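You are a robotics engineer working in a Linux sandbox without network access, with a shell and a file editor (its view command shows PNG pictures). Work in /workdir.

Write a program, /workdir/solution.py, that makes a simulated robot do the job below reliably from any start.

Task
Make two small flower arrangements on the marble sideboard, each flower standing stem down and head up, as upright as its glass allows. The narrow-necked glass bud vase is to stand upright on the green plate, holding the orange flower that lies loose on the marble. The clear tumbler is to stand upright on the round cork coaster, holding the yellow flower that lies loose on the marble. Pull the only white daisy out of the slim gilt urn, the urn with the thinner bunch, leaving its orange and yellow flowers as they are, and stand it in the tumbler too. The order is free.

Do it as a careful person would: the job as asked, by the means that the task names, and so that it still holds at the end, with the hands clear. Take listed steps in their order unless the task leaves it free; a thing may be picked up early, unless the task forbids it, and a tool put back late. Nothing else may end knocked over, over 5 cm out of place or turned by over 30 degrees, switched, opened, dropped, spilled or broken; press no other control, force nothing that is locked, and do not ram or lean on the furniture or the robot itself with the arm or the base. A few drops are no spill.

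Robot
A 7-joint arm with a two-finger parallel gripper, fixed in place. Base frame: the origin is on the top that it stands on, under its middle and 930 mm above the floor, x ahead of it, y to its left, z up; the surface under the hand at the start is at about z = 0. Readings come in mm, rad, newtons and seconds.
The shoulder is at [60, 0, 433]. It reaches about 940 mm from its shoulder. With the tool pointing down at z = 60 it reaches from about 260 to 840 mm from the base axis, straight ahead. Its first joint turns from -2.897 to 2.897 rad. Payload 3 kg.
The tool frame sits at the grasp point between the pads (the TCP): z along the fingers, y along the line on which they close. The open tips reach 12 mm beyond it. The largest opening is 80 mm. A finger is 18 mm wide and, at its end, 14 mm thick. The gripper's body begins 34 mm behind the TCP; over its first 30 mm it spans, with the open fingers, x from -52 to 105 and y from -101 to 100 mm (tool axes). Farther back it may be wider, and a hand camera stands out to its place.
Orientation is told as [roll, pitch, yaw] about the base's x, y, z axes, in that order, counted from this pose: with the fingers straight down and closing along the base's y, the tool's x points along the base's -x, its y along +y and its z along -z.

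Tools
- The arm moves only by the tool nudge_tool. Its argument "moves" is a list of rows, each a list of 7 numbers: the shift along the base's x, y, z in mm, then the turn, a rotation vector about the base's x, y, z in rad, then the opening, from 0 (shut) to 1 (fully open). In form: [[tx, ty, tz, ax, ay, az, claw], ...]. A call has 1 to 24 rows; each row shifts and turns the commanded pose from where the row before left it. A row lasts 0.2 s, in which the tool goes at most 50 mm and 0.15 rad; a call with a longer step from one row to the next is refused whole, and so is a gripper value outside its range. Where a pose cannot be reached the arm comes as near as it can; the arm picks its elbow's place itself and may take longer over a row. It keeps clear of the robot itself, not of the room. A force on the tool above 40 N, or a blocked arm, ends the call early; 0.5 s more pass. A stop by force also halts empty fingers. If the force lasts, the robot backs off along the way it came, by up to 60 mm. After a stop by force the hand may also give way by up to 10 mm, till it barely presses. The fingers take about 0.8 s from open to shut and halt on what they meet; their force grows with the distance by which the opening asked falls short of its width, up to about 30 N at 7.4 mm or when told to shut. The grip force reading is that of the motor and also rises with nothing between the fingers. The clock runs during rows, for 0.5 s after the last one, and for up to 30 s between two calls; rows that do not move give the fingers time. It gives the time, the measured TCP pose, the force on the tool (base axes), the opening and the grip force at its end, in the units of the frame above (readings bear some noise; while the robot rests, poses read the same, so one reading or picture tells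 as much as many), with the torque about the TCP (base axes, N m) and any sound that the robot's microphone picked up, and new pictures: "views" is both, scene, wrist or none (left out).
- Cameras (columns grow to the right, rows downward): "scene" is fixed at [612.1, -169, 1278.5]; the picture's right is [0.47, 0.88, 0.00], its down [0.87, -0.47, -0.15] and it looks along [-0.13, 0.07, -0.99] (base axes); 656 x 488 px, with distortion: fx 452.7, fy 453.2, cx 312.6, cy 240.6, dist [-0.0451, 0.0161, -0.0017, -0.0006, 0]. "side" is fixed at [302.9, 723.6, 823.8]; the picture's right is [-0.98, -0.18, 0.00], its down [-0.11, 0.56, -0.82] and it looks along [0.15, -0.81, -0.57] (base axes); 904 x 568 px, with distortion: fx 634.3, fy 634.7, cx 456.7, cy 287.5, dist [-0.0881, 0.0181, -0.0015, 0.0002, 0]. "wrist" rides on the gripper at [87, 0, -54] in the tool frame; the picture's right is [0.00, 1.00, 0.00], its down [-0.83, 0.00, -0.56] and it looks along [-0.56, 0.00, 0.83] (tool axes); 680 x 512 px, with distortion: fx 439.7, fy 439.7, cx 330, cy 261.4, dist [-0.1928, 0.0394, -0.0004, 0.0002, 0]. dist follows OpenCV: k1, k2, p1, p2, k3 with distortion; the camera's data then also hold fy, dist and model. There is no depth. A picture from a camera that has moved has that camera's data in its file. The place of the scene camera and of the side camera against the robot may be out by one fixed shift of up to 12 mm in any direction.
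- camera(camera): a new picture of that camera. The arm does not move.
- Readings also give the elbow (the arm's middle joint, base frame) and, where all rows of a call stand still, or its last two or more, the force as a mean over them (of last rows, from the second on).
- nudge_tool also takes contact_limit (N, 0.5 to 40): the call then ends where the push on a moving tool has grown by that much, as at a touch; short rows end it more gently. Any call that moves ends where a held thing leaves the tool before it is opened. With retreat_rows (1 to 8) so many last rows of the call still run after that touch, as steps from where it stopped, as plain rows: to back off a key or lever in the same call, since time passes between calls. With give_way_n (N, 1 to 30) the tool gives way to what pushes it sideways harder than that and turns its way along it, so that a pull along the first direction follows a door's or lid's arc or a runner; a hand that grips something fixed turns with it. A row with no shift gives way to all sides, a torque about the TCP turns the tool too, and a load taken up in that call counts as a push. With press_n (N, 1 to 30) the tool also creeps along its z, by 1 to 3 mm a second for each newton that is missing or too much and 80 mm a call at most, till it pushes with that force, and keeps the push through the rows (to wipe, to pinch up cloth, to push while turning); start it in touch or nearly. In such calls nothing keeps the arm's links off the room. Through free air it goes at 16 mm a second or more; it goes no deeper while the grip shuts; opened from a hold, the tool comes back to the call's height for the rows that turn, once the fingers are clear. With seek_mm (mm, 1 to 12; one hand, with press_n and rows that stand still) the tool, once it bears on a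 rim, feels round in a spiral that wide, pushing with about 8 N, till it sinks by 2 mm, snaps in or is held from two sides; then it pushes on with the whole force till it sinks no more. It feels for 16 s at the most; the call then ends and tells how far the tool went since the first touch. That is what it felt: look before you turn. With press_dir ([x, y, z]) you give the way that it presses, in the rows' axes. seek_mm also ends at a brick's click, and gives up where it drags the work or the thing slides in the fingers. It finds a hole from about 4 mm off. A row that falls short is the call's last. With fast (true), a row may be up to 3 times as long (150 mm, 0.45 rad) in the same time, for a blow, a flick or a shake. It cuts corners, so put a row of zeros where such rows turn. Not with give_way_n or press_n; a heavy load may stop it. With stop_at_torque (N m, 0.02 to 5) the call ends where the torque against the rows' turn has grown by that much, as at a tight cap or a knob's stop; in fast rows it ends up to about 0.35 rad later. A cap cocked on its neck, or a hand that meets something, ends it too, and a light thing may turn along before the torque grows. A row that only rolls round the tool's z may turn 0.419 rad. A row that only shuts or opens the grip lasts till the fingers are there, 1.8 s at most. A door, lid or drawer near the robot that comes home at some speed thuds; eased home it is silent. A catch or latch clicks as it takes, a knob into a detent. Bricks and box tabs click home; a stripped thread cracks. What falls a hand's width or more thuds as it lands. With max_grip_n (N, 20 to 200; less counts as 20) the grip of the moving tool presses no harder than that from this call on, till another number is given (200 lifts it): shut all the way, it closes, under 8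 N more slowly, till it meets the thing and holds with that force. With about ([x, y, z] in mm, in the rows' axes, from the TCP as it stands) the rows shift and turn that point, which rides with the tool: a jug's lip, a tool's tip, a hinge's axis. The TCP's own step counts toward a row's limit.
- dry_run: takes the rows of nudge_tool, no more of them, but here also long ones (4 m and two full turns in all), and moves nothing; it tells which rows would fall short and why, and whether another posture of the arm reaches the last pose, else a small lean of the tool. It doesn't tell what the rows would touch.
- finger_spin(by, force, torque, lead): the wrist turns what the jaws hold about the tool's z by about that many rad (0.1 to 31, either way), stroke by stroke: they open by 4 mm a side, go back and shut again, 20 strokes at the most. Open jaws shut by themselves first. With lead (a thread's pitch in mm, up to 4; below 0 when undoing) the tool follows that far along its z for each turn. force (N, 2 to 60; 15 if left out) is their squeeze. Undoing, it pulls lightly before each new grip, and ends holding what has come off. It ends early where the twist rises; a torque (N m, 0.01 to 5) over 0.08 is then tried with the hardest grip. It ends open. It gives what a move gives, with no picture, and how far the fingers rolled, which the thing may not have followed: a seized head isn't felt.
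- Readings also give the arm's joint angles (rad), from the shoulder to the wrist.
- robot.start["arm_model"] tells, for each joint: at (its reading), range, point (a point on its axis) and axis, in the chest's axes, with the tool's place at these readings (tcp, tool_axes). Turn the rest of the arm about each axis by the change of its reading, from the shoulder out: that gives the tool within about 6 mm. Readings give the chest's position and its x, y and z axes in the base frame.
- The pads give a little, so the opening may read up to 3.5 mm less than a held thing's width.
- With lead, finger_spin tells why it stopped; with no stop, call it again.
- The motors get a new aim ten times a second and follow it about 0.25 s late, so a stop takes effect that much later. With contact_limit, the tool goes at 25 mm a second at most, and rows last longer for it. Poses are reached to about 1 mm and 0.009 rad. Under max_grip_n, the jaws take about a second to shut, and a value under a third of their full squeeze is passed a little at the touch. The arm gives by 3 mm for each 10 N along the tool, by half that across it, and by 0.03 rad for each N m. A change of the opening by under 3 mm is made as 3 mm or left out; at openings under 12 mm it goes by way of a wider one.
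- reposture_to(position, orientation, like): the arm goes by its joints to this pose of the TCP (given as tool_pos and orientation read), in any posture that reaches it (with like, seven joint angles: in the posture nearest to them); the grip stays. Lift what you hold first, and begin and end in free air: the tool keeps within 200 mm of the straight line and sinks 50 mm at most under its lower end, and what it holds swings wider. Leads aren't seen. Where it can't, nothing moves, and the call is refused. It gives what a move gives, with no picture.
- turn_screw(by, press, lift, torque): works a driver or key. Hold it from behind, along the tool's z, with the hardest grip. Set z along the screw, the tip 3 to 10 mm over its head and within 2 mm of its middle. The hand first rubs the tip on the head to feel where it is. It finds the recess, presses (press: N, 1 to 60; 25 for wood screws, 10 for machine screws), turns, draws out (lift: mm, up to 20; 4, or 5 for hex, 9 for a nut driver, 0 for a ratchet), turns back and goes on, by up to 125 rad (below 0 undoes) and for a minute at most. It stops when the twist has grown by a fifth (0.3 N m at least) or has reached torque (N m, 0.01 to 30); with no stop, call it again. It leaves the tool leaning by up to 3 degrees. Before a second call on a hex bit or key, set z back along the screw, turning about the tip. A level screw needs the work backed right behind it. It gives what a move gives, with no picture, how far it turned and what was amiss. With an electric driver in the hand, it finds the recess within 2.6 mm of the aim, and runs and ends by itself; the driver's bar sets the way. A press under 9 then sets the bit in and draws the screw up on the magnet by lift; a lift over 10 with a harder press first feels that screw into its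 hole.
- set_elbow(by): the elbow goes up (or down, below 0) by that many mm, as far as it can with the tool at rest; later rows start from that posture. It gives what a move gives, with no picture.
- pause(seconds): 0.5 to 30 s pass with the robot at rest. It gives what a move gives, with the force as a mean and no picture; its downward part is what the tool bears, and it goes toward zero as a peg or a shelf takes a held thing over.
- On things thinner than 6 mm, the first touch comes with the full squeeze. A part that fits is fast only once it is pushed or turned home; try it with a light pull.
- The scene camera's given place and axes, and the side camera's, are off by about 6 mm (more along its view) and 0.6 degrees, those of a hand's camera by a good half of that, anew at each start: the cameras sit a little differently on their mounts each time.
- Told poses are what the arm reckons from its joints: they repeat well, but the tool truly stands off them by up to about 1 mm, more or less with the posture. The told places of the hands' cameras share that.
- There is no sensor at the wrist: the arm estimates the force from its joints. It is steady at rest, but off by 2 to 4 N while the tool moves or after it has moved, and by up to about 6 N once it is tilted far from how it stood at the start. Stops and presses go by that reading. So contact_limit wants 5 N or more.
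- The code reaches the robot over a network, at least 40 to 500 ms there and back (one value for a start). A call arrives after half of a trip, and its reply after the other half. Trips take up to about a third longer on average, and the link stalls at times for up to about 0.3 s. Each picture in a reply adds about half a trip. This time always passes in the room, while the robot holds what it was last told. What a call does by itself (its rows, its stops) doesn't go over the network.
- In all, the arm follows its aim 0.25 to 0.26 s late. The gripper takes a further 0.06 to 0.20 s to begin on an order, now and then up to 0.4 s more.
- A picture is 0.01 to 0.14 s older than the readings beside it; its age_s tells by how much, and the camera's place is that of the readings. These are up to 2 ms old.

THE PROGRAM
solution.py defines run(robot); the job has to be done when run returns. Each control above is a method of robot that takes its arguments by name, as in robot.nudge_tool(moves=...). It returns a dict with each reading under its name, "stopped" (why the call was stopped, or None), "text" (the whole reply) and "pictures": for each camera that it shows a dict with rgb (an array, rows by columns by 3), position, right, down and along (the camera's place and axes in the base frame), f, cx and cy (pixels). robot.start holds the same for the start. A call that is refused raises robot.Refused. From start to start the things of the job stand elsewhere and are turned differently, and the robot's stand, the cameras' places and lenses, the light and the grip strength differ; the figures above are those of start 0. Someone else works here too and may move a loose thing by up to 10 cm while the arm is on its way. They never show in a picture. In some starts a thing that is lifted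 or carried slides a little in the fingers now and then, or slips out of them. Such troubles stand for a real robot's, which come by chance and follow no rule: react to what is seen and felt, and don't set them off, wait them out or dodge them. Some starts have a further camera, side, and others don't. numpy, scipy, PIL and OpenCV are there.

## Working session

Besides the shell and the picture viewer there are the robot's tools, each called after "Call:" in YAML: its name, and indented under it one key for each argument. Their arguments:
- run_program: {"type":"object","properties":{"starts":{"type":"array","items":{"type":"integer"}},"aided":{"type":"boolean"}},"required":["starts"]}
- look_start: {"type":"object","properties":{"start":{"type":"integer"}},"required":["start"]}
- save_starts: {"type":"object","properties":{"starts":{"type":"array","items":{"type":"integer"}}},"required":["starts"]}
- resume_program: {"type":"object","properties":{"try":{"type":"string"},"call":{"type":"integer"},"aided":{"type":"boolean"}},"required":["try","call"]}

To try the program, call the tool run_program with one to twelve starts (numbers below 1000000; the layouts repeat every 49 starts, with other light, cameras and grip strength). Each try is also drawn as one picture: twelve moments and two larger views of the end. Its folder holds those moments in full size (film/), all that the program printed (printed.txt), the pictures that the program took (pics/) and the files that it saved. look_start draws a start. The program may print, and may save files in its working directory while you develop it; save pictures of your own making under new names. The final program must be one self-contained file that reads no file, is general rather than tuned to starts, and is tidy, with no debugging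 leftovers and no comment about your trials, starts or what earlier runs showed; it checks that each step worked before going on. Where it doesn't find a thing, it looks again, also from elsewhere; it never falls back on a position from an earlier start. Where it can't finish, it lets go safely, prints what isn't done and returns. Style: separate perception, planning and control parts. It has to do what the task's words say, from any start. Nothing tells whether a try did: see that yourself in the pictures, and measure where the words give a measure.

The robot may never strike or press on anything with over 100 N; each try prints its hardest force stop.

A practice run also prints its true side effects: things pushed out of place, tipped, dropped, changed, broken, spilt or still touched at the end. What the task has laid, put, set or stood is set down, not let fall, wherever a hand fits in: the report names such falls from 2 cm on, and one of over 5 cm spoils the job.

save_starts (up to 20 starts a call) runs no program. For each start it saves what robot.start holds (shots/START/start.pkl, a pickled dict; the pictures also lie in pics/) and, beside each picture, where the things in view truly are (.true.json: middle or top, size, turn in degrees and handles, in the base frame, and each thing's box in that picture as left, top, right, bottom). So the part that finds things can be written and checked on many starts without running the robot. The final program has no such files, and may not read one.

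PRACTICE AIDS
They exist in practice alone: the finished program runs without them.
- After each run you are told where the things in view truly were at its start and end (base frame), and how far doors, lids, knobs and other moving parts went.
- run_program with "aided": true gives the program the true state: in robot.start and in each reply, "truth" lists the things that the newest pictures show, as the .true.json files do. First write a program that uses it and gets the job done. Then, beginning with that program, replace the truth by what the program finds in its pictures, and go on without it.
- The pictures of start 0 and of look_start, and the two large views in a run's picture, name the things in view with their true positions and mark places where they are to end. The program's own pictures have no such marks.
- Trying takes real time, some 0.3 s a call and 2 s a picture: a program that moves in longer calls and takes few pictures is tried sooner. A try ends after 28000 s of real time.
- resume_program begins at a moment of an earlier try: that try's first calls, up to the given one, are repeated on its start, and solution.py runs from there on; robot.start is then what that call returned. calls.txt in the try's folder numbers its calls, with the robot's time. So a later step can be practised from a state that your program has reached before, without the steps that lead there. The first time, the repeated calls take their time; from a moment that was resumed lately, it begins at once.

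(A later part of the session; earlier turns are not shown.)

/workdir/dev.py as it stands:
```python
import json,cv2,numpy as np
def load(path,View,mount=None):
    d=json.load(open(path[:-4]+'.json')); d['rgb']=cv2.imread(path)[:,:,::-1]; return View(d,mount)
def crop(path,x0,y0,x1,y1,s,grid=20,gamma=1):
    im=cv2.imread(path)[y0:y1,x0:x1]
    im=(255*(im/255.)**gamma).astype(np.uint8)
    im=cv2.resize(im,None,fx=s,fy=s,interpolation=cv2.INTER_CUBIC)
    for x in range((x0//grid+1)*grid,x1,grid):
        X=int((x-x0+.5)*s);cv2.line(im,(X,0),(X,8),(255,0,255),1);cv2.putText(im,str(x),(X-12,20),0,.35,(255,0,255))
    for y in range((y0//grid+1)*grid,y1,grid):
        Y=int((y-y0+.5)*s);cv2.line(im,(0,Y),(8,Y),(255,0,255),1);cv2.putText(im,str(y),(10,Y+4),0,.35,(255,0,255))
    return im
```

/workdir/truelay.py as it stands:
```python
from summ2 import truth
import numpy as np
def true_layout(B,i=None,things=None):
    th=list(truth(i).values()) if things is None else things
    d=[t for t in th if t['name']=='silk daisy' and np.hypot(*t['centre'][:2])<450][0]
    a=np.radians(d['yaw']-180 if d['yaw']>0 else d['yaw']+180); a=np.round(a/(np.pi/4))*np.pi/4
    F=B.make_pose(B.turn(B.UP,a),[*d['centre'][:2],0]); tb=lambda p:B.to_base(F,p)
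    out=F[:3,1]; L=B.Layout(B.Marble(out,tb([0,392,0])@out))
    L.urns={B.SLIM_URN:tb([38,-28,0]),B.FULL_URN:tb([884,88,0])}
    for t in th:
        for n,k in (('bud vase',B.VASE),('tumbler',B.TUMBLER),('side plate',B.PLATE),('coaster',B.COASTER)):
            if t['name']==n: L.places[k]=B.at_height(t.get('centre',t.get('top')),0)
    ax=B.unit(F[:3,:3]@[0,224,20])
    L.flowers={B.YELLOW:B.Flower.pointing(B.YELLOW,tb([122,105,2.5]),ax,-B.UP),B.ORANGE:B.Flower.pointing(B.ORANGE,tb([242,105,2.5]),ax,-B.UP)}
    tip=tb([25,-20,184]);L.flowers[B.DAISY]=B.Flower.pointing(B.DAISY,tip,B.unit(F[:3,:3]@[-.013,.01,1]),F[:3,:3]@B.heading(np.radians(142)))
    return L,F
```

```bash
cd /workdir && cat src/00_head.py src/15_things.py src/32_room.py
```

```text
"""Makes two small flower arrangements on a marble sideboard.

The parts, in order: geometry, the things and their sizes, perception (pictures
to places), planning (places to motions), control (motions to robot calls) and
the job itself, which looks, acts and checks step by step.
"""

import copy
import heapq
from collections import Counter
from dataclasses import dataclass, field, replace
from functools import cached_property
from itertools import product

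import cv2
import numpy as np
from scipy import ndimage, optimize
from scipy.spatial.transform import Rotation


# =============================================================================
# The things and their sizes
# =============================================================================

@dataclass(frozen=True)
class Round:
    """A round thing, known in pictures by the circle of its upper edge."""
    name: str
    radius: float
    height: float
    floor: float    # height of the face that it carries things on
    rings: tuple    # its outline, as rings: inner, outer, low, high, rounding

    @property
    def depth(self):
        return self.height - self.floor


@dataclass(frozen=True)
class Urn:
    name: str
    looks: tuple    # where petals are, and are not: inner, outer, height, weight
    rings: tuple


@dataclass(frozen=True)
class Kind:
    """A kind of flower. Lengths run along the stem from its tip."""
    name: str
    length: float   # to the middle of the head
    knee: float     # to the bend in the stem
    bend: float
    hold: float     # to where the fingers take it
    most_lean: float    # at which it counts as standing well in its glass

    def points(self, distance):
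        """Points of the stem, in the flower's frame."""
        upper = np.maximum(np.asarray(distance, float) - self.knee, 0)
        return np.stack([upper * np.sin(self.bend), 0 * upper, distance - upper * (1 - np.cos(self.bend))], axis=-1)

    def ring(self, distance, radius, count):
        """Points round the upper stem, in the flower's frame."""
        return self.points(distance) + circle_points(np.zeros(3), radius, count) @ turn([0, 1, 0], self.bend).T


VASE = Round('bud vase', 11.0, 149.7, 12.0, ((0, 15, 0, 68, 20), (0, 0, 60, 138, 14)))
TUMBLER = Round('tumbler', 38.8, 91.2, 12.0, ((0, 38, 0, 90, 3),))
PLATE = Round('green plate', 99.2, 19.5, 6.0, ((0, 96, 0, 4, 3), (75, 97, 0, 17, 3)))
COASTER = Round('cork coaster', 50.3, 3.0, 6.0, ((0, 48, 0, 4, 2),))
SWAY = Round('room that a flower may fall into', 0.0, 0.0, 0.0, ((0, 150, 130, 240, 45),))
SUPPORT = {TUMBLER: COASTER, VASE: PLATE}
OFF_CENTRE = {PLATE: 16.0, COASTER: 10.0}   # how far from its middle an empty glass may stand
NUDGES = 8.0                                # and how much farther one that flowers have been put in
TUMBLER_TAPER, RIM_WIDTH, FOOT_RADIUS = 0.06, 4.5, 32.0

SLIM_URN = Urn('slim urn', ((100, 128, 360, 1.0), (72, 92, 235, 0.8), (142, 165, 350, -0.8), (0, 55, 250, -1.0)),
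               ((0, 72, 0, 100, 5), (0, 70, 120, 240, 30), (0, 108, 290, 300, 36), (116, 116, 330, 366, 31)))
FULL_URN = Urn('full urn', ((120, 155, 340, 1.0), (0, 45, 5, 0.7), (190, 220, 340, -0.9), (75, 105, 0, -0.4)),
               ((0, 72, 0, 100, 5), (0, 80, 130, 240, 35), (0, 0, 330, 330, 182)))
FULL_URN_BODIES = (((51, 8),), ((77, 128), (110, 243)),     # its foot, bowl and bunch as circles: radius, height
                   ((140, 239), (165, 284), (171, 322), (161, 372), (131, 415), (86, 448), (30, 465)))
HOLDER_FLOOR, HOLDER_TOP, BUNCH_TOP = 184.0, 236.0, 397.0
HOLDER_PLAY = 0.016     # the lean of a stem in its hole of the urn's holder

ORANGE = Kind('orange flower', 222.0, 120.0, 0.0, 172.0, 0.3)
YELLOW = Kind('yellow flower', 222.0, 120.0, 0.0, 172.0, 0.3)
DAISY = Kind('white daisy', 262.0, 120.0, 0.218, 208.0, 0.77)
GLASS_FOR = {DAISY: TUMBLER, YELLOW: TUMBLER, ORANGE: VASE}
STEM_RADIUS, HEAD_RADIUS = 2.5, 33.0
LEAF_DEPTH = 30.0       # the leaves begin this far below the middle of a head
DISC_RISE, DISC_RADIUS = 4.0, 8.5       # the daisy's yellow disc, above the middle of its head
RESTING_HEAD = 22.5     # the middle of a lying flower's head above the marble
UPENDED_HEAD, UPENDED_RISE = 16.0, (-0.72, -0.5)    # the same for one on its face, and the slope of its stem
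MARBLE_DEPTH, WORK_LENGTH = 692.0, 1000.0
MIRROR_FRAME = 62.0     # how far the mirror's frame stands out from the wall
SCONCE_AT = (-690.0, 110.0)     # along the wall from the slim urn, and out from the wall
SCONCE_RING = (0, 290, 590, 1100, 20)


@dataclass
class Flower:
    """A flower's frame has its origin at the tip, z up the stem and x the way that the stem bends."""
    kind: Kind
    frame: np.ndarray

    @classmethod
    def pointing(cls, kind, tip, axis, bend_way):
        return cls(kind, make_pose(tool_axes(axis, np.cross(axis, bend_way)), tip))

    @property
    def tip(self):
        return self.frame[:3, 3]

    @property
    def axis(self):
        return self.frame[:3, 2]

    @property
    def upper_axis(self):
        return self.axis * np.cos(self.kind.bend) + self.frame[:3, 0] * np.sin(self.kind.bend)

    @property
    def head(self):
        return self.at(self.kind.length)

    def at(self, distance):
        return to_base(self.frame, self.kind.points(distance))

    def moved(self, pose):
        return Flower(self.kind, pose @ self.frame)

    def in_frame(self, pose):
        return self.moved(np.linalg.inv(pose))

    def outline(self):
        """Convex bodies that cover the head and the stem."""
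        kind = self.kind
        head = [kind.ring(kind.length + rise, radius, 16) for rise, radius in ((10, 20), (2, 36), (-LEAF_DEPTH, 18))]
        stem = [kind.ring(distance, 3 * STEM_RADIUS, 6) for distance in (0, kind.knee, kind.hold)]
        return [to_base(self.frame, np.vstack(rings)) for rings in (head, stem)]


@dataclass
class Marble:
    """The sideboard's top: a strip between the wall and the front edge."""
    outward: np.ndarray
    front: float

    @property
    def back(self):
        return self.front - MARBLE_DEPTH

    @property
    def along(self):
        """The way along the wall that lies ahead of the robot."""
        across = np.cross(UP, self.outward)
        return across * np.sign(across[0])

    def holds(self, points, margin=0.0):
        depth = np.asarray(points) @ self.outward
        return (depth > self.back + margin) & (depth < self.front - margin)


@dataclass
class Layout:
    """Where things are believed to be. A place is the middle of a thing's foot."""
    marble: Marble = None
    urns: dict = field(default_factory=dict)
    places: dict = field(default_factory=dict)
    flowers: dict = field(default_factory=dict)
    leans: dict = field(default_factory=dict)   # the axis of a glass that rests aslant; its place is under its rim
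    bumps: list = field(default_factory=list)   # balls, centre and radius, where the arm met something unforeseen
    held: object = None     # the glass, or the kind of flower, that is in the hand

    def surface(self, points):
        """The height of the marble, the coaster or the plate under some points."""
        heights = np.zeros(np.shape(points)[:-1])
        for support in SUPPORT.values():
            if support in self.places:
                out = np.linalg.norm((points - self.places[support])[..., :2], axis=-1) / support.radius
                heights = np.where(out < 1, np.interp(out, [0.65, 1], [support.floor, support.height]), heights)
        return heights

    def floor_of(self, holder):
        """The middle and the radius of the floor on which stems stand in a glass or urn."""
        if holder is SLIM_URN:
            return self.urns[holder] + UP * HOLDER_FLOOR, 45.0
        return self.places[holder] + UP * holder.floor, 31.0 if holder is TUMBLER else 24.0

    def holder_of(self, flower):
        """The glass or urn that a flower stands in, if any."""
        if flower.axis[2] > 0.5:
            for glass in filter(self.knows, SUPPORT):
                if level_gap(flower.tip, self.places[glass]) < 48 and flower.tip[2] < glass.height:
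                    return glass
            if flower.tip[2] > HOLDER_FLOOR - 10 and level_gap(flower.tip, self.urns[SLIM_URN]) < 60:
                return SLIM_URN
        return None

    def kinds_in(self, glass):
        return [kind for kind, flower in self.flowers.items() if self.holder_of(flower) is glass]

    def knows(self, thing):
        return thing in self.urns or thing in self.places or thing in self.flowers

    def is_done(self, thing):
        """Whether a glass stands on its support, or a flower upright in its glass."""
        if thing in SUPPORT:
            support, leeway = SUPPORT[thing], NUDGES * bool(self.kinds_in(thing))
            return (self.knows(thing) and self.knows(support)
                    and level_gap(self.places[thing], self.places[support]) < OFF_CENTRE[support] + leeway)
        return (thing in self.kinds_in(GLASS_FOR[thing])
                and angle_between(self.flowers[thing].axis, UP) < thing.most_lean)


# =============================================================================
# Planning: clearance
# =============================================================================

# Balls that cover the arm: link, centre in the link's frame, radius.
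ARM_BALLS = np.array([
    (0, 0, -65, 0, 66), (1, 0, 0, 65, 66), (1, 0, -60, 30, 66), (1, 0, -130, 0, 64), (1, 0, -190, 0, 62),
    (2, 0, 0, -80, 62), (2, 35, 25, -40, 62), (2, 82, 55, 0, 64),
    (3, 0, 0, 55, 64), (3, -40, 45, 25, 62), (3, -82, 100, 0, 62),
    (4, 0, 0, -235, 62), (4, 0, 30, -190, 56), (4, 0, 65, -145, 44), (4, 0, 85, -100, 38), (4, 0, 88, -55, 40),
    (4, 0, 80, 0, 58), (4, 0, 35, 0, 54),
    (5, 0, 0, 5, 54), (5, 45, 12, 0, 54), (5, 88, 38, 0, 52), (5, 88, -15, 0, 50)], float)
ARM_LINKS = ARM_BALLS[:, 0].astype(int)
TRUNK_BALLS, LIMB_BALLS, WRIST_BALLS = slice(0, 5), slice(0, 16), slice(13, None)

# Balls that cover the gripper's body and its camera, in the tool frame.
PALM_BALLS = np.array(
    [(0, y, -52, 21) for y in np.linspace(-84, 84, 7)] + [(0, y, -84, 28) for y in np.linspace(-78, 78, 5)]
    + [(-36, 0, -60, 27), (92, 0, -65, 22), (56, 0, -82, 13), (0, 0, -135, 48), (0, -62, -128, 32), (0, 75, -112, 22)])
FULL_OPENING = 80.0
PAD_MIDDLE, TIP_REACH = 3.0, 12.0   # how far beyond the TCP the middles and the ends of the pads lie
NO_LOAD = np.zeros((0, 4))

# The robot's own stand, foot and camera pole.
STAND_MIDDLE, STAND_HALF = np.array([-22.0, 42.0, 0.0]), np.array([175.0, 175.0, 102.0])
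POLE_AT, POLE_RADIUS = np.array([-150.0, 170.0]), 30.0
FOOT_BALLS = np.array([(25, 0, 150, 115), (60, 0, 240, 70), (60, 0, 310, 68), (60, 0, 380, 66)], float)
CEILING = 1120.0


class Hand:
    """The gripper at some opening, with what it holds, as balls in the tool frame."""

    def __init__(self, opening=FULL_OPENING, load=NO_LOAD, near_top=False):
        half = opening / 2
        fingers = [(0, side * (half + 7), 3, 11.5) for side in (1, -1)]
        fingers += [(0, side * (half + 15), -18, 15) for side in (1, -1)]
        self.balls = np.vstack([PALM_BALLS, fingers, load])
        self.top_slack = np.zeros(len(self.balls))
        self.top_slack[len(PALM_BALLS):] = 25.0 if near_top else 0.0


class Room:
    """What the arm must keep off: rings about upright axes, rods, the marble and the wall."""

    def __init__(self, rings=(), rods=(), wall=None):
        self.rings = np.array(rings, np.float32).reshape(-1, 7)   # x, y, inner, outer, low, high, rounding
        self.rods = np.array(rods, np.float32).reshape(-1, 7)     # one end, other end, radius
        self.wall = wall                                          # normal into the room, offset

    def distance(self, points):
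        """From points to the nearest thing that stands on the marble or behind it."""
        points = np.asarray(points, np.float32)
        x, y, z = (points[..., k, None] for k in range(3))
        nearest = CEILING - points[..., 2]
        if self.wall is not None:
            nearest = np.minimum(nearest, points @ self.wall[0] - self.wall[1])
        if len(self.rings):
            cx, cy, inner, outer, low, high, rounding = self.rings.T
            out = np.sqrt((x - cx) ** 2 + (y - cy) ** 2)
            side = np.maximum(np.where(inner > 0, inner, -outer) - out, out - outer)
            over = np.maximum(low - z, z - high)
            gap = np.sqrt(np.maximum(side, 0) ** 2 + np.maximum(over, 0) ** 2) + np.minimum(np.maximum(side, over), 0)
            nearest = np.minimum(nearest, (gap - rounding).min(axis=-1))
        if len(self.rods):
            ax, ay, az, bx, by, bz, radius = self.rods.T
            x, y, z, bx, by, bz = x - ax, y - ay, z - az, bx - ax, by - ay, bz - az
            part = np.clip((x * bx + y * by + z * bz) / (bx * bx + by * by + bz * bz + 1e-6), 0, 1)
            gap = np.sqrt((x - part * bx) ** 2 + (y - part * by) ** 2 + (z - part * bz) ** 2)
            nearest = np.minimum(nearest, (gap - radius).min(axis=-1))
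        return nearest


def stand_distance(points):
    beyond = np.abs(points - STAND_MIDDLE) - STAND_HALF
    box = np.linalg.norm(np.maximum(beyond, 0), axis=-1) + np.minimum(beyond.max(-1), 0)
    return np.minimum(box, np.linalg.norm(points[..., :2] - POLE_AT, axis=-1) - POLE_RADIUS)


def ball_gap(centres, radii, other_centres, other_radii):
    """The least gap between two sets of balls, for each of n postures."""
    squared = ((centres ** 2).sum(-1)[:, :, None] + (other_centres ** 2).sum(-1)[:, None, :]
               - 2 * centres @ other_centres.transpose(0, 2, 1))
    return (np.sqrt(np.maximum(squared, 0)) - radii[:, None] - other_radii).min(axis=(1, 2))


def hand_clearance(centres, room, hand):
    free = np.minimum(np.minimum(room.distance(centres), stand_distance(centres)), centres[..., 2] + hand.top_slack)
    return (free - hand.balls[:, 3]).min(axis=-1)


def ball_centres(joints, hand):
    """Where the balls of the arm and those of the hand are, for each posture."""
    axes, origins = link_frames(joints)
    arm = origins[:, ARM_LINKS] + np.einsum('nkij,kj->nki', axes[:, ARM_LINKS], ARM_BALLS[:, 1:4])
    return arm, origins[:, 6:7] + hand.balls[:, :3] @ axes[:, 6].transpose(0, 2, 1)


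def clearance(joints, room, hand):
    """The free space in mm round the arm and round the hand, for each posture."""
    arm, tool = ball_centres(joints, hand)
    radii, foot = ARM_BALLS[:, 4], FOOT_BALLS[None, :, :3]
    arm_free = (np.minimum(np.minimum(room.distance(arm), stand_distance(arm)), arm[..., 2]) - radii).min(axis=1)
    arm_free = np.minimum.reduce([
        arm_free, ball_gap(arm[:, WRIST_BALLS], radii[WRIST_BALLS], arm[:, TRUNK_BALLS], radii[TRUNK_BALLS]),
        ball_gap(arm[:, WRIST_BALLS], radii[WRIST_BALLS], foot, FOOT_BALLS[:, 3])])
    hand_free = np.minimum.reduce([
        hand_clearance(tool, room, hand), ball_gap(tool, hand.balls[:, 3], foot, FOOT_BALLS[:, 3]),
        ball_gap(tool, hand.balls[:, 3], arm[:, LIMB_BALLS], radii[LIMB_BALLS] - 12)])
    return arm_free, hand_free


def likely_contact(joints, room, hand):
    """A ball round that part of the arm or the hand which is the nearest to anything."""
    centres = np.concatenate(ball_centres(joints, hand), axis=1)[0]
    radii = np.concatenate([ARM_BALLS[:, 4], hand.balls[:, 3]])
    nearest = np.argmin(room.distance(centres) - radii)
    return centres[nearest], radii[nearest] + 25


def robot_outline(joints, opening):
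    """Convex bodies that cover what a camera may see of the robot."""
    fingers = [(0, side * (opening / 2 + out), z, radius) for side in (1, -1)
               for out, z, radius in ((6, 5, 12), (7, -5, 13), (14, -16, 15), (22, -27, 16))]
    hand = Hand(opening)
    hand.balls = np.vstack([PALM_BALLS, fingers])
    arm, tool = ball_centres(joints, hand)
    balls = [*zip(arm[0], ARM_BALLS[:, 4] + 8), *zip(tool[0], hand.balls[:, 3])]
    balls += zip(FOOT_BALLS[:, :3], FOOT_BALLS[:, 3])
    stand = STAND_MIDDLE + (STAND_HALF + 8) * list(product(np.linspace(-1, 1, 5), np.linspace(-1, 1, 5), (0, 1)))
    return [ball_points(centre, radius) for centre, radius in balls] + [stand]


def urn_outlines(layout):
    return [np.vstack([ball_points(centre, rounding)
                       for z in (low, high) for centre in circle_points(place + UP * z, outer, 16)])
            for urn, place in layout.urns.items() for _, outer, low, high, rounding in urn.rings]


def room_of(layout, without=()):
    """The obstacles of a layout, but for the named things."""
    rings, rods = [], [(*centre, *centre, radius) for centre, radius in layout.bumps]
    for thing, place in [*layout.urns.items(), *layout.places.items()]:
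        if thing not in without:
            rings += [(place[0], place[1], inner, outer, low + place[2], high + place[2], rounding)
                      for inner, outer, low, high, rounding in thing.rings]
    for kind, flower in layout.flowers.items():
        if kind not in without:
            stands = layout.holder_of(flower) in SUPPORT
            low, knee = flower.at([TUMBLER.height * stands, kind.knee])
            leaves, head = flower.at([kind.length - LEAF_DEPTH + 8, kind.length])
            rods += [(*low, *knee, STEM_RADIUS), (*knee, *head, STEM_RADIUS), (*leaves, *head, 14.0),
                     (*head, *head, HEAD_RADIUS + (3 if stands else -5))]
    marble = layout.marble
    sconce = (marble.along * (layout.urns[SLIM_URN] @ marble.along + SCONCE_AT[0])
              + marble.outward * (marble.back + SCONCE_AT[1]))
    return Room(rings + [(*sconce[:2], *SCONCE_RING)], rods, (marble.outward, marble.back + MIRROR_FRAME))


def blind_room(marble):
    """What is kept clear of till the urns are found: all but a narrow space high round the robot."""
    sconce = -420 * marble.along - 375 * marble.outward
    rings = [(0, 0, 260, 1500, 0, 450, 20), (0, 0, 490, 1500, 0, 1500, 20), (*sconce[:2], *SCONCE_RING)]
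    return Room(rings, wall=(marble.outward, min(marble.back + MIRROR_FRAME + 20, -400)))


def glass_load(layout, glass, pose):
    """Balls, in the frame of a tool pose, that cover a glass and the heads of the flowers in it."""
    foot = layout.places[glass]
    if glass is VASE:
        balls = [(foot + UP * z, r) for z, r in ((55, 36), (100, 18))]
        balls += [(p, 14) for p in circle_points(foot + UP * 13, 22, 6)]
    else:
        balls = [(p, 19) for z in (18, 72) for p in circle_points(foot + UP * z, 23, 7)]
    heads = [(layout.flowers[kind].head, HEAD_RADIUS - 8) for kind in layout.kinds_in(glass)]
    return np.array([(*to_local(pose, centre), radius) for centre, radius in heads + balls])


def flower_load(held, beyond=0.0):
    """Balls that cover a flower given in the tool frame, from some distance along its stem on."""
    stem = held.at(np.arange(beyond + 3, held.kind.hold - 10, 14.0))
    return np.vstack([np.column_stack([stem, np.full(len(stem), 3.0)]), [*held.head, HEAD_RADIUS - 8]])
```

```bash
cd /workdir && cat src/34_search.py src/40_control.py; cat x/devwrap.py
```

```text
# =============================================================================
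# Planning: choosing a posture and a way to it
# =============================================================================

@dataclass
class Leg:
    """A straight move of the tool to a pose."""
    pose: np.ndarray
    room: Room
    hand: Hand


@dataclass
class Manoeuvre:
    """Straight moves that begin at the first leg's pose; cost tells how unwelcome it is."""
    legs: list
    cost: float = 0.0
    note: object = None
    joints: np.ndarray = None       # the posture to begin in, once chosen
    last_joints: np.ndarray = None

    @property
    def poses(self):
        return [leg.pose for leg in self.legs]


LEAST_ARM_GAP, LEAST_HAND_GAP, LEAST_JOINT_MARGIN, LEAST_BEND = 12.0, 3.0, 0.08, 0.6
GOOD_ENOUGH = 0.2
JOINT_WEIGHT = np.array([1.0, 1.0, 0.8, 0.8, 0.5, 0.5, 0.3])


def tightness(gap, wanted, least):
    """A cost that grows as a gap falls below the wanted one, and is infinite below the least."""
    return np.where(gap < least, np.inf, (np.maximum(wanted - gap, 0) / (wanted - least)) ** 2)


def hand_cost(gap):
    return 4 * tightness(gap, 30.0, LEAST_HAND_GAP)


def stretch_cost(bend):
    return 3 * tightness(bend, 1.1, LEAST_BEND)


def posture_cost(track, room, hand):
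    """The worst costs along a track (steps, n, 7): of the arm, the hand, the joints' ends and the stretch."""
    arm_gap, hand_gap = (gap.reshape(track.shape[:2]).min(0) for gap in clearance(track.reshape(-1, 7), room, hand))
    return np.array([4 * tightness(arm_gap, 55.0, LEAST_ARM_GAP), hand_cost(hand_gap),
                     3 * tightness(joint_margin(track).min(0), 0.4, LEAST_JOINT_MARGIN),
                     stretch_cost(track[..., 3].min(0))])


def rehearse(legs, joints, budget):
    """The cost of the legs from each of some postures, and the postures at their end.

    A posture is given up as soon as it costs more than its budget.
    """
    worst = posture_cost(joints[None], legs[0].room, legs[0].hand)
    last = joints.copy()
    for before, leg in zip(legs, legs[1:]):
        alive = np.flatnonzero(worst.sum(0) < budget)
        if not len(alive):
            break
        track, miss = follow(last[alive], poses_between(before.pose, leg.pose, 25.0, 0.15))
        worst[:, alive] = np.maximum(worst[:, alive], posture_cost(track, leg.room, leg.hand))
        worst[0, alive[miss > 1.5]] = np.inf
        last[alive] = track[-1]
    return np.where(worst.sum(0) < budget, worst.sum(0), np.inf), last


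def least_cost(manoeuvre):
    """A lower bound on a manoeuvre's cost, from the poses of the hand alone."""
    cost = manoeuvre.cost + float(stretch_cost(min(greatest_bend(pose) for pose in manoeuvre.poses)))
    if not np.isfinite(cost):
        return cost
    gap = min(hand_clearance(to_base(leg.pose, leg.hand.balls[:, :3]), leg.room, leg.hand) for leg in manoeuvre.legs)
    return cost + float(hand_cost(gap))


def ranked(manoeuvres, now, count=1, stay=False):
    """The cheapest manoeuvres that the arm can do, each with its posture; with stay, from the posture now.

    The search ends when no manoeuvre that is left can be markedly cheaper.
    """
    queue = [(m.cost, False, k) for k, m in enumerate(manoeuvres)]
    heapq.heapify(queue)
    best = []
    while queue:
        bound, bounded, k = heapq.heappop(queue)
        limit = best[count - 1].cost if len(best) >= count else np.inf
        if not bound < limit - GOOD_ENOUGH:
            break
        option = manoeuvres[k]
        if not bounded:
            heapq.heappush(queue, (least_cost(option), True, k))
            continue
        joints = now[None] if stay else postures(option.legs[0].pose)
        if not len(joints):
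            continue
        cost = option.cost + 0.25 * np.linalg.norm((joints - now) * JOINT_WEIGHT, axis=1)
        cost += 0 if stay else 0.1 * joints[:, 2] ** 2
        effort, last = rehearse(option.legs, joints, limit - cost)
        pick = int(np.argmin(cost + effort))
        if np.isfinite(effort[pick]):
            best.append(Manoeuvre(option.legs, (cost + effort)[pick], option.note, joints[pick], last[pick]))
            best.sort(key=lambda m: m.cost)
    return best[:count]


def cheapest(manoeuvres, now, stay=False):
    return next(iter(ranked(manoeuvres, now, 1, stay)), None)


def shunning(manoeuvres, failed):
    """Makes those manoeuvres dearer that begin near some poses from which a try has failed."""
    for manoeuvre in manoeuvres:
        for pose in failed:
            change = np.linalg.inv(pose) @ manoeuvre.legs[0].pose
            manoeuvre.cost += 2 * max(1 - norm(rotvec(change[:3, :3])) / 0.7, 0) * (norm(change[:3, 3]) < 45)
    return manoeuvres


def best_with_sequel(options, sequel_of, fair_cost=1.0):
    """Of some ranked manoeuvres, the one that costs least together with what has to follow it, at that cost."""
    best, least = None, np.inf
    for option in options:
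        if option.cost + fair_cost >= least:
            break
        sequel = sequel_of(option)
        if sequel is not None and option.cost + sequel.cost < least:
            least = option.cost + sequel.cost
            best = replace(option, cost=least)
    return best


class Transit:
    """Finds a free way between two postures, as a list of postures joined by straight joint motions.

    The way keeps three gaps: to the room, to the marble's top, and to its front edge from within.
    """

    EASE = np.array([30.0, 150.0, 100.0])   # near its ends a way may be as tight as they are

    def __init__(self, start, goal, room, hand, marble, wanted):
        self.ends, self.room, self.hand, self.marble = np.array([start, goal]), room, hand, marble
        self.wanted, self.end_gaps = np.array(wanted), self.gaps(self.ends)
        self.random = np.random.default_rng(1)

    def gaps(self, joints):
        arm_gap, hand_gap = clearance(joints, self.room, self.hand)
        tool = ball_centres(joints, self.hand)[1]
        height = (tool[..., 2] - self.hand.balls[:, 3]).min(axis=1)
        within = self.marble.front - tool[:, -1] @ self.marble.outward if self.marble else np.full(len(joints), 1e3)
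        return np.column_stack([np.minimum(arm_gap - 10, hand_gap), height, within])

    def free(self, joints):
        away = np.linalg.norm((joints[:, None] - self.ends) * JOINT_WEIGHT, axis=2)[..., None]
        needed = np.minimum(self.wanted, (self.end_gaps - 1.5 + self.EASE * away).min(axis=1))
        return (self.gaps(joints) >= needed).all(axis=1)

    def reach(self, a, b):
        """How far the straight way from a to b is free: the posture there, and whether it is b."""
        count = int(np.linalg.norm((b - a) * JOINT_WEIGHT) / 0.03) + 2
        steps = np.linspace(a, b, count)
        blocked = np.flatnonzero(~self.free(steps))
        return (b, True) if not len(blocked) else (steps[max(blocked[0] - 2, 0)], False)

    def grow(self, tree, target):
        nodes, parents = tree
        near = int(np.argmin((((np.array(nodes) - target) * JOINT_WEIGHT) ** 2).sum(1)))
        node, arrived = self.reach(nodes[near], target)
        if arrived or norm(node - nodes[near]) > 0.04:
            nodes.append(node)
            parents.append(near)
            return node, arrived
        return None, False

    def sample(self, tree):
        if self.random.random() < 0.5:
            around = tree[0][self.random.integers(len(tree[0]))]
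        else:
            around = self.ends[0] + self.random.random() * (self.ends[1] - self.ends[0])
        spread = self.random.choice([0.15, 0.3, 0.6])
        return np.clip(around + self.random.normal(size=7) * spread / JOINT_WEIGHT, JOINT_LOW + 0.15, JOINT_HIGH - 0.15)

    def shorten(self, path):
        for _ in range(60):
            if len(path) == 2:
                break
            i, j = sorted(self.random.choice(len(path) - 1, 2, replace=False))
            a = path[i] + self.random.random() * (path[i + 1] - path[i])
            b = path[j] + self.random.random() * (path[j + 1] - path[j])
            if self.reach(a, b)[1]:
                path = path[:i + 1] + [a, b] + path[j + 1:]
        short, i = [path[0]], 0
        while i < len(path) - 1:
            i = next((j for j in range(len(path) - 1, i + 1, -1) if self.reach(path[i], path[j])[1]), i + 1)
            short.append(path[i])
        return short

    def find(self, tries):
        if self.reach(*self.ends)[1]:
            return list(self.ends)
        trees = [([end], [-1]) for end in self.ends]
        for k in range(tries):
            node, _ = self.grow(trees[k % 2], self.sample(trees[k % 2]))
            if node is not None and self.grow(trees[1 - k % 2], node)[1]:
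                halves = []
                for nodes, parents in trees:
                    half, index = [], len(nodes) - 1
                    while index >= 0:
                        half.append(nodes[index])
                        index = parents[index]
                    halves.append(half)
                return self.shorten(halves[0][::-1] + halves[1][1:])
        return None


def find_way(start, goal, room, hand, marble=None):
    """A way with as wide a berth as can be had; given the marble, it keeps the hand above it if it can."""
    for wanted, tries in (((35, 175, 40), 400), ((20, 100, 20), 600), ((20, 0, -np.inf), 600), ((8, 0, -np.inf), 1500)):
        way = Transit(start, goal, room, hand, marble, wanted).find(tries)
        if way is not None:
            return way
    return None


def short_hops(way):
    """Splits a way into hops in which the tool stays near a straight line."""
    hops = []
    for a, b in zip(way, way[1:]):
        count = int(np.ceil(max(np.abs((b - a) * JOINT_WEIGHT).max() / 0.6, 1e-6)))
        hops += list(np.linspace(a, b, count + 1)[1:])
    return hops


# =============================================================================
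# Control: the robot's calls
# =============================================================================

TOUCH_FORCE, BUMP_FORCE = 6.0, 9.0
EMPTY_OPENING = 0.5


class Setback(Exception):
    """A step did not go as planned."""


class Arm:
    """Moves the tool and keeps the newest readings."""

    def __init__(self, robot):
        self.robot = robot
        self.reading = robot.start
        self.asked_opening = FULL_OPENING

    @property
    def pose(self):
        axes = Rotation.from_euler('xyz', self.reading['orientation']).as_matrix() @ TOOL_DOWN
        return make_pose(axes, self.reading['tool_pos'])

    @property
    def joints(self):
        return np.array(self.reading['joint angles'], float)

    @property
    def opening(self):
        return float(self.reading['opening'])

    @property
    def grips(self):
        return self.asked_opening == 0 and self.opening > EMPTY_OPENING

    def send(self, steps, views='none', **limits):
        """Runs steps (shift and turn) as rows, and tells why they stopped early, if they did."""
        rows = [[float(v) for v in step] + [self.asked_opening / FULL_OPENING] for step in steps]
        for first in range(0, len(rows), 24):
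            self.reading = self.robot.nudge_tool(moves=rows[first:first + 24], views=views, **limits)
            if self.reading['stopped']:
                return self.reading['stopped']
        return None

    def glide(self, poses, step=25.0, contact=None):
        """Moves straight from pose to pose; with contact, a push of so many newtons ends the move."""
        steps, before = [], self.pose
        for goal in poses:
            for pose in poses_between(before, goal, step, min(step / 250, 0.14)):
                steps.append([*(pose[:3, 3] - before[:3, 3]), *rotvec(pose[:3, :3] @ before[:3, :3].T)])
                before = pose
        return self.send(steps, **({} if contact is None else {'contact_limit': contact}))

    def move(self, poses, step=25.0, contact=None):
        """Like glide, where nothing should end the move early."""
        stop = self.glide(poses, step, contact)
        if stop:
            raise Setback(f'a move ended early ({stop})')

    def touch(self, pose, step=2.5):
        """Moves towards a pose, and tells whether something was met on the way."""
        return bool(self.glide([pose], step, TOUCH_FORCE))

    def set_opening(self, opening):
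        if opening != self.asked_opening:
            self.asked_opening = opening
            self.send(np.zeros((3, 6)))

    def hop(self, joints):
        pose = tool_pose(joints)
        angles = Rotation.from_matrix(pose[:3, :3] @ TOOL_DOWN).as_euler('xyz')
        try:
            self.reading = self.robot.reposture_to(position=pose[:3, 3].tolist(), orientation=angles.tolist(),
                                                   like=joints.tolist())
        except self.robot.Refused:
            return self.glide([tool_pose(q) for q in np.linspace(self.joints, joints, 7)[1:]], 40.0)
        return self.reading['stopped']

    def travel(self, way, on_bump):
        """Follows a way by the joints; if something stops the arm, it goes back to where it last was free."""
        for joints in short_hops(way):
            before = self.joints
            if stop := self.hop(joints):
                if 'held thing' not in stop:
                    on_bump()
                self.hop(before)
                raise Setback(f'a move ended early ({stop})')

    def picture(self, camera):
        self.send(np.zeros((1, 6)), views=camera)
        return self.reading['pictures'][camera]




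# ---- development logging ----
import pickle, sys, time, traceback
np.set_printoptions(precision=1,suppress=True,linewidth=220)
_out=open('dev.txt','w'); _log=[]; _true={}; _J=[None]
def print(*a):
    _out.write(' '.join(str(x) for x in a)+'\n'); _out.flush()
def _t(): return _J[0].arm.reading['time_s']
def _truth(r):
    t=r.get('truth') if hasattr(r,'get') else None
    return [] if t is None else t['things'] if isinstance(t,dict) else t
_KEEP=('bud vase','tumbler','side plate','coaster','silk daisy','spare silk marigold')
_pic=Arm.picture
def _picture(self,camera):
    p=_pic(self,camera); f=sys._getframe(2); names=[]
    while f and f.f_code.co_name not in('_attempt','run'): names.append(f.f_code.co_name); f=f.f_back
    names=[n for n in names if n not in('attempt','wrapped')]
    if _J[0] is None: _J[0]=sys._getframe(1).f_locals['self']
    j=_J[0]; th=[t for t in _truth(self.reading) if t['name'] in _KEEP]
    _log.append(dict(label=f'{len(_log)} '+'<'.join(names[:2]),camera=camera,pose=self.pose,opening=self.opening,joints=self.joints,things=th,t=_t(),
        held=j.layout.held and j.layout.held.name,flower=None if j.flower is None else j.flower.frame,mount=j.observer.mount.error.copy(),
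        marble=j.layout.marble and (j.layout.marble.outward,j.layout.marble.front),urns={k.name:v for k,v in j.layout.urns.items()},places={k.name:v for k,v in j.layout.places.items()},flowers={k.name:v.frame for k,v in j.layout.flowers.items()}))
    print(f'   [{_log[-1]["label"]}] t {_t():.0f} open {self.opening}')
    for t in th:
        if t['name'] in _KEEP[:4] and ('centre' in t or t['name'] in _KEEP[2:4]):
            c=np.array(t.get('centre',t.get('top')),float); old=_true.get(t['name']); _true[t['name']]=c
            if j.layout.held and j.layout.held.name==t['name']: print('      true in hand',to_local(self.pose,c),'tilt',t.get('tilt'))
            elif old is not None and level_gap(old,c)>2.5: print('      CHANGED',t['name'],old,'->',c,t.get('tilt'))
    return p
Arm.picture=_picture
def _wrap(cls,name,show):
    f=getattr(cls,name)
    def wrapped(self,*a,**k):
        r=f(self,*a,**k); show(self,r,*a,**k); return r
    setattr(cls,name,wrapped)
_N={VASE:'bud vase',TUMBLER:'tumbler',PLATE:'side plate',COASTER:'coaster'}
def _deg(f): return round(np.degrees(angle_between(f.axis,UP)),1)
def _near(p):
    th=[t for t in _log[-1]['things'] if 'silk' in t['name'] and 'centre' in t]
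    if not th: return ''
    t=min(th,key=lambda t:norm(t['centre']-p)); return f"true tilt {t.get('tilt')} off {p-t['centre']}"
_wrap(Observer,'spot',lambda s,r,thing,view,reach=0: print('      spot',thing.name,r,s.layout.places[thing],'err',(s.layout.places[thing]-_true[_N[thing]])[:2] if _N[thing] in _true else ''))
_wrap(Observer,'lies_still',lambda s,r,*a: print('      lies_still',r))
_wrap(Observer,'shows_flower',lambda s,r,*a: print('      shows_flower',r))
_wrap(FlowerSearch,'best',lambda s,r,*a: print('      match',s.kind.name,s.holder and s.holder.name,len(s.views),f'{r[1]:.2f} {r[2]:.2f}',*(() if r[0] is None else ('tilt',_deg(r[0]),'tip',r[0].tip-(s.layout.floor_of(s.holder)[0] if s.holder else 0),_near(r[0].at(114.5)) if r[2]>.2 else ''))))
_wrap(HeadTracker,'follow',lambda s,r,*a: print('      track',s.slide*[1,1,57.3,57.3,100],f'{s.matches(a[0],edge_field(a[0],s.held.kind),s.slide[None])[0]:.2f} tilt',r and _deg(r.moved(_J[0].arm.pose)),r and _near(r.moved(_J[0].arm.pose).at(114.5))))
_wrap(Arm,'touch',lambda s,r,*a: print('      touch',r,'short',round(norm(a[0][:3,3]-s.pose[:3,3]),1),s.reading['stopped'],s.reading['ft_force']))
_wrap(Arm,'send',lambda s,r,*a,**k: r and 'as much as was asked' not in r and print('      STOP',s.reading['time_s'],r,s.pose[:3,3],s.reading['ft_force']))
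_wrap(Arm,'hop',lambda s,r,*a,**k: r and print('      STOP hop',s.reading['time_s'],r))
_wrap(Looker,'begin',lambda s,r,m,what: (m.cost>2.5 or np.abs(s.arm.joints-m.joints).max()>.15) and print('      begin',what,f'cost {m.cost:.1f} posture off {np.abs(s.arm.joints-m.joints).max():.2f}'))
_att=Job.attempt
def _attempt(self,method,thing):
    print(f'{method.__name__} {getattr(thing,"name","")} t {_t():.0f} cpu {time.process_time():.0f} mount {self.observer.mount.error*[1,1,1,57,57,57]}')
    _att(self,method,thing)
Job.attempt=_attempt
def run(robot):
    j=Job(robot)
    try: j.run()
    except Exception: print(traceback.format_exc())
    finally: print('END t',_t()); pickle.dump(_log,open('log.pkl','wb'))
```

```bash
cd /workdir && cat ds.py | head -120; cat lg.py; grep -n "" runs/064_start161/dev.txt | sed -n '120,230p' | cut -c1-200
```

```text
import base as B, numpy as np, cv2, glob, pickle, time, lg
from dev import load
from truelay import true_layout
np.set_printoptions(precision=1,suppress=True,linewidth=220)
def shot_view(i,cam='scene'):
    s=pickle.load(open(f'shots/{i}/start.pkl','rb')); v=B.View(s['pictures'][cam]); return v.without(B.robot_outline(np.array(s['joint angles']),80))
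def view(e,mount=None):
    v=load(e['file'],B.View,(mount or B.Mount()) if e['camera']=='wrist' else None)
    if 'joints' in e: q=e['joints']
    else:
        P=B.postures(e['pose']); q=P[np.argmin(np.abs(P[:,2])+0.3*np.abs(P[:,4]))]
    return v.without(B.robot_outline(q,e['opening']))
RUNS=['runs/017_start%d'%i for i in range(1,7)]+['runs/016_start1','runs/016_start2']
def num(r): return int(r.split('start')[1])
SURV=[r for r in sorted(glob.glob('runs/018_start*'),key=num)]+RUNS[:6]
def survey_views(r,mount=None):
    log=lg.read(r); seen={}
    for e in log:
        if e['label'][:5] in('looko','scene') and e['label'] not in seen: seen[e['label']]=e
    return [view(e,mount) for e in seen.values()]
def true_mount(r):
    m=B.Mount(); m.error=pickle.load(open('mounts.pkl','rb'))[r]; m.pose=m.correction(m.error); return m
def show(v,gain=170,gamma=1.0):
    return (255*np.clip(v.rgb*gain/255,0,1)**gamma).astype(np.uint8)[:,:,::-1].copy()
def dots(im,v,pts,col=(255,0,255),s=1,off=(0,0)):
    for p in v.project(np.atleast_2d(pts)): cv2.circle(im,tuple(((p-off+.5)*s).astype(int)),1,col,-1)
def zoom(v,centre,half,size=460,gamma=1.0):
    c=v.project(centre); h=int(half/v.mm_per_pixel(centre)); im=show(v,gamma=gamma); off=c.astype(int)-h
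    im=cv2.copyMakeBorder(im,900,900,900,900,0)[off[1]+900:off[1]+900+2*h,off[0]+900:off[0]+900+2*h]; s=size/(2*h)
    return cv2.resize(im,(size,size),interpolation=cv2.INTER_CUBIC),dict(s=s,off=off)
def layout_of(e):
    T={t.name:t for t in B.THINGS+(B.SWAY,)}
    return B.Layout(B.Marble(*e['marble']),{T[k]:v for k,v in e['urns'].items()},{T[k]:v for k,v in e['places'].items()},{T[k]:B.Flower(T[k],v) for k,v in e['flowers'].items()})
def obs(e):
    o=B.Observer(); o.layout=layout_of(e); o.mount.error=e['mount']; o.mount.pose=o.mount.correction(e['mount']); return o
def leg_gaps(m): return [round(float(B.hand_clearance(B.to_base(l.pose,l.hand.balls[:,:3]),l.room,l.hand))) for l in m.legs]
import pickle,glob,json,numpy as np,cv2,os
def read(run):
    """log entries of a run with their picture files"""
    log=pickle.load(open(f'{run}/log.pkl','rb'))
    files=[f for f in sorted(glob.glob(f'{run}/pics/*.png'),key=lambda f:int(os.path.basename(f).split('_')[0])) if not os.path.basename(f).startswith('000')]
    assert len(files)>=len(log),(run,len(files),len(log))
    for e,f in zip(log,files):
        e['file']=f; assert e['camera'] in f
    return log
def pick(run,*labels):
    L=read(run); return [e for l in labels for e in L if e['label']==l]
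if __name__=='__main__':
    import sys
    from mont import mont
    out,cols,scale=sys.argv[1],int(sys.argv[2]),float(sys.argv[3]); runs=[a for a in sys.argv[4:] if a.startswith('runs/')]; labels=[a for a in sys.argv[4:] if not a.startswith('runs/')]
    es=[e for r in runs for e in pick(r,*labels)]
    mont([e['file'] for e in es],cols,out,scale,[e['file'].split('/')[1][4:]+' '+e['label'] for e in es])
120:      spot cork coaster False [ 378.5 -642.1    0. ] err [ 0.5 -1.1]
121:      spot cork coaster True [ 378.9 -641.4    0. ] err [ 0.9 -0.4]
122:      match white daisy tumbler 2 0.60 0.50 tilt 37.8 tip [26.1  2.7  0.1] true tilt 39 off [33.1 -3.9  4.6]
123:      match yellow flower tumbler 2 0.28 0.94 tilt 39.0 tip [-22.3 -22.9   4.7] true tilt 40 off [-1.8 -0.1 -1.3]
124:   [46 look<study] t 293 open 80.1
125:      match yellow flower tumbler 3 0.38 0.94 tilt 39.7 tip [-18.4 -26.2   5.6] true tilt 40 off [-0.5 -1.5 -1.3]
126:pick_flower yellow flower t 293 cpu 22 mount [ 6.3 -3.8  3.8 -0.2  0.1 -0.1]
127:   [47 look<study] t 301 open 31.8
128:   [48 look<study] t 308 open 31.8
129:      match yellow flower tumbler 2 0.53 0.95 tilt 40.3 tip [-16.5 -27.4   6.2] true tilt 40 off [-1.5 -1.1 -1.5]
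130:   [49 pick_flower] t 318 open 31.8
131:      shows_flower True
132:      match yellow flower tumbler 3 0.47 0.95 tilt 39.8 tip [-17.5 -26.8   5.4] true tilt 40 off [-0.7 -1.7 -1.7]
133:   [50 pick_flower] t 325 open 1.8
134:insert_flower yellow flower t 329 cpu 24 mount [ 6.3 -3.8  3.8 -0.2  0.1 -0.1]
135:   [51 follow_flower<approach_glass] t 330 open 1.8
136:      track [0. 0. 0. 0. 0.] 0.62 tilt 39.6 true tilt 40 off [-1.1 -2.4 -2. ]
137:   [52 look<locate] t 333 open 1.8
138:      spot tumbler True [ 377.7 -640.3    6. ] err [-0.3 -0.3]
139:   [53 follow_flower<approach_glass] t 334 open 1.8
140:      track [0. 0. 0. 0. 0.] 0.49 tilt 75.4 true tilt 76 off [-2.  -3.3 -0.3]
141:   [54 follow_flower<approach_glass] t 342 open 1.8
142:      track [-0.  -0.  -0.1 -0.   0.1] 0.43 tilt 2.9 true tilt 2 off [-0.6 -0.6 -3.2]
143:   [55 follow_flower<steer] t 349 open 1.8
144:      track [-0.1  0.  -0.1 -0.   0.1] 0.44 tilt 3.0 true tilt 3 off [ 0.2 -0.5 -2.9]
145:   [56 follow_flower<steer] t 352 open 1.8
146:      track [-0.1  0.  -0.1 -0.   0.2] 0.44 tilt 3.3 true tilt 3 off [-0.4  0.1 -3. ]
147:      touch True short 10.4 stopped in row 13: the force on the tool changed by as much as was asked; the commanded pose now lies on the row's line, as far along as the tool got [3.7, 0.8, 3.8]
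148:   [57 follow_flower<seat_flower] t 359 open 1.8
149:      CHANGED tumbler [ 378. -640.   52.] -> [ 378. -637.   52.] 0
150:      track [-0.  0. -0. -0.  0.] 0.44 tilt 3.2 true tilt 3 off [ 0.2 -0.7 -2.2]
151:inspect tumbler t 370 cpu 27 mount [ 6.3 -3.8  3.8 -0.2  0.1 -0.1]
152:   [58 look<locate] t 373 open 80.1
153:      spot tumbler True [ 378.3 -638.1    6. ] err [ 0.3 -1.1]
154:   [59 look<locate] t 379 open 80.1
155:      spot tumbler True [ 378.1 -637.8    6. ] err [ 0.1 -0.8]
156:      spot cork coaster True [ 378.4 -641.6    0. ] err [ 0.4 -0.6]
157:      spot cork coaster True [ 378.7 -641.5    0. ] err [ 0.7 -0.5]
158:      match white daisy tumbler 2 0.04 0.50 tilt 3.5 tip [ 13.8 -28.9   0. ] true tilt 3 off [ 16.2 -73.3   0.3]
159:   [60 look<study] t 386 open 80.1
160:      match white daisy tumbler 3 0.14 0.30 tilt 25.0 tip [ -3.8 -31.8   0. ] true tilt 3 off [ 42.  -53.7 -10.2]
161:      begin a place to look from cost 2.9 posture off 0.06
162:   [61 look<study] t 390 open 80.1
163:      match white daisy tumbler 4 0.06 0.20 tilt 14.3 tip [30.  11.1  0. ] true tilt 3 off [18.6 -0.8 -3.1]
164:      match yellow flower tumbler 2 0.61 0.94 tilt 3.7 tip [ 1.1 29.3  0. ] true tilt 3 off [-0.4 -1.2  0.3]
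165:Setback: not seen in the tumbler: white daisy.
166:search  t 390 cpu 31 mount [ 6.3 -3.8  3.8 -0.2  0.1 -0.1]
167:   [62 surveys<search] t 401 open 80.1
168:   [63 surveys<search] t 402 open 80.1
169:   [64 surveys<search] t 405 open 80.1
170:      match white daisy slim urn 3 0.67 0.00 tilt 0.9 tip [-33.5  -8.5   0. ] 
171:      match white daisy tumbler 3 0.06 0.00 tilt 18.1 tip [31.9 -1.8  0. ] 
172:      match white daisy None 3 0.44 0.43 tilt 81.8 tip [ 356.9 -497.8    2.5] true tilt 81 off [ 6.5 29.7 14.8]
173:inspect tumbler t 405 cpu 32 mount [ 6.3 -3.8  3.8 -0.2  0.1 -0.1]
174:   [65 look<locate] t 411 open 80.1
175:      spot tumbler True [ 378.  -637.7    6. ] err [ 0.  -0.7]
176:   [66 look<locate] t 417 open 80.1
177:      spot tumbler True [ 377.8 -637.5    6. ] err [-0.2 -0.5]
178:      spot cork coaster True [ 378.5 -641.3    0. ] err [ 0.5 -0.3]
179:      spot cork coaster True [ 378.5 -641.2    0. ] err [ 0.5 -0.2]
180:      match yellow flower tumbler 2 0.61 0.92 tilt 3.4 tip [ 0.6 29.8  0. ] true tilt 3 off [-0.6 -1.   0.3]
181:pick_flower white daisy t 417 cpu 33 mount [ 6.3 -3.7  3.8 -0.2  0.1 -0.1]
182:   [67 look<study] t 428 open 31.8
183:   [68 look<study] t 434 open 31.8
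184:      match white daisy None 2 0.89 0.69 tilt 83.4 tip [ 359.  -496.4    2.5] true tilt 81 off [ 7.3 32.4 11.7]
185:   [69 pick_flower] t 441 open 31.8
186:      shows_flower True
187:      match white daisy None 3 0.87 0.64 tilt 83.5 tip [ 358.8 -496.3    2.5] true tilt 81 off [ 7.1 32.4 11.4]
188:   [70 pick_flower] t 449 open 1.4
189:insert_flower white daisy t 452 cpu 35 mount [ 6.3 -3.7  3.8 -0.2  0.1 -0.1]
190:   [71 follow_flower<approach_glass] t 453 open 1.4
191:      track [0. 0. 0. 0. 0.] 0.46 tilt 84.0 true tilt 81 off [ 7.4 31.4 12.2]
192:   [72 look<locate] t 460 open 1.4
193:      spot tumbler True [ 377.8 -637.4    6. ] err [-0.2 -0.4]
194:   [73 follow_flower<approach_glass] t 461 open 1.4
195:      track [ 0.1 -0.   0.1  0.   0.4] 0.38 tilt 101.2 true tilt 98 off [27.3  4.6 19.1]
196:Setback: no way was found to the tumbler.
197:insert_flower white daisy t 461 cpu 37 mount [ 6.3 -3.7  3.8 -0.2  0.1 -0.1]
198:   [74 follow_flower<approach_glass] t 463 open 1.4
199:      track [ 0.2 -0.1  0.   0.1 -1.1] 0.38 tilt 101.2 true tilt 98 off [27.1  4.6 19.3]
200:   [75 look<locate] t 468 open 1.4
201:      spot tumbler True [ 377.5 -637.2    6. ] err [-0.5 -0.2]
202:   [76 follow_flower<approach_glass] t 469 open 1.4
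203:      track [-0.1 -0.1 -0.1 -0.   0.1] 0.35 tilt 101.4 true tilt 99 off [  4.5 -28.4  19.8]
204:Setback: no way was found to the tumbler.
205:insert_flower white daisy t 469 cpu 38 mount [ 6.4 -3.7  3.8 -0.2  0.1 -0.1]
206:   [77 follow_flower<approach_glass] t 471 open 1.4
207:      track [-0.2 -0.1 -0.2 -0.   0.8] 0.33 tilt 101.5 true tilt 99 off [  4.4 -28.4  19.9]
208:   [78 look<locate] t 474 open 1.4
209:      spot tumbler True [ 377.4 -637.1    6. ] err [-0.6 -0.1]
210:   [79 follow_flower<approach_glass] t 475 open 1.4
211:      track [ 0.  -0.1 -0.   0.   1.1] 0.34 tilt 101.4 true tilt 99 off [  4.5 -28.3  19.8]
212:Setback: no way was found to the tumbler.
213:lay_flower_down white daisy t 475 cpu 39 mount [ 6.4 -3.7  3.7 -0.2  0.1 -0. ]
214:      touch True short 2.9 stopped in row 6: the force on the tool changed by as much as was asked; the commanded pose now lies on the row's line, as far along as the tool got [0.9, 0.9, 2.4]
215:inspect tumbler t 502 cpu 40 mount [ 6.4 -3.7  3.7 -0.2  0.1 -0. ]
216:   [80 look<locate] t 506 open 31.5
217:      spot tumbler True [ 377.4 -637.     6. ] err [-0.6 -0. ]
218:   [81 look<locate] t 514 open 31.5
219:      spot tumbler True [ 377.6 -637.1    6. ] err [-0.4 -0.1]
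220:      spot cork coaster True [ 378.3 -641.2    0. ] err [ 0.3 -0.2]
221:      spot cork coaster True [ 378.5 -641.2    0. ] err [ 0.5 -0.2]
222:      match yellow flower tumbler 2 0.67 0.96 tilt 3.6 tip [-0.8 29.1  0. ] true tilt 3 off [-0.5 -0.9  0.3]
223:pick_flower white daisy t 514 cpu 41 mount [ 6.4 -3.7  3.7 -0.2  0.1 -0. ]
224:   [82 look<study] t 520 open 31.5
225:      begin a place to look from cost 3.9 posture off 0.02
226:   [83 look<study] t 525 open 31.5
227:      match white daisy None 2 0.88 0.62 tilt 85.3 tip [ 378.6 -370.     2.5] true tilt 85 off [ 2.8 36.2  0.9]
228:   [84 pick_flower] t 533 open 31.5
229:      shows_flower True
230:      match white daisy None 3 0.83 0.71 tilt 85.5 tip [ 378.9 -369.6    2.5] true tilt 85 off [ 3.2 36.4  0.4]
```

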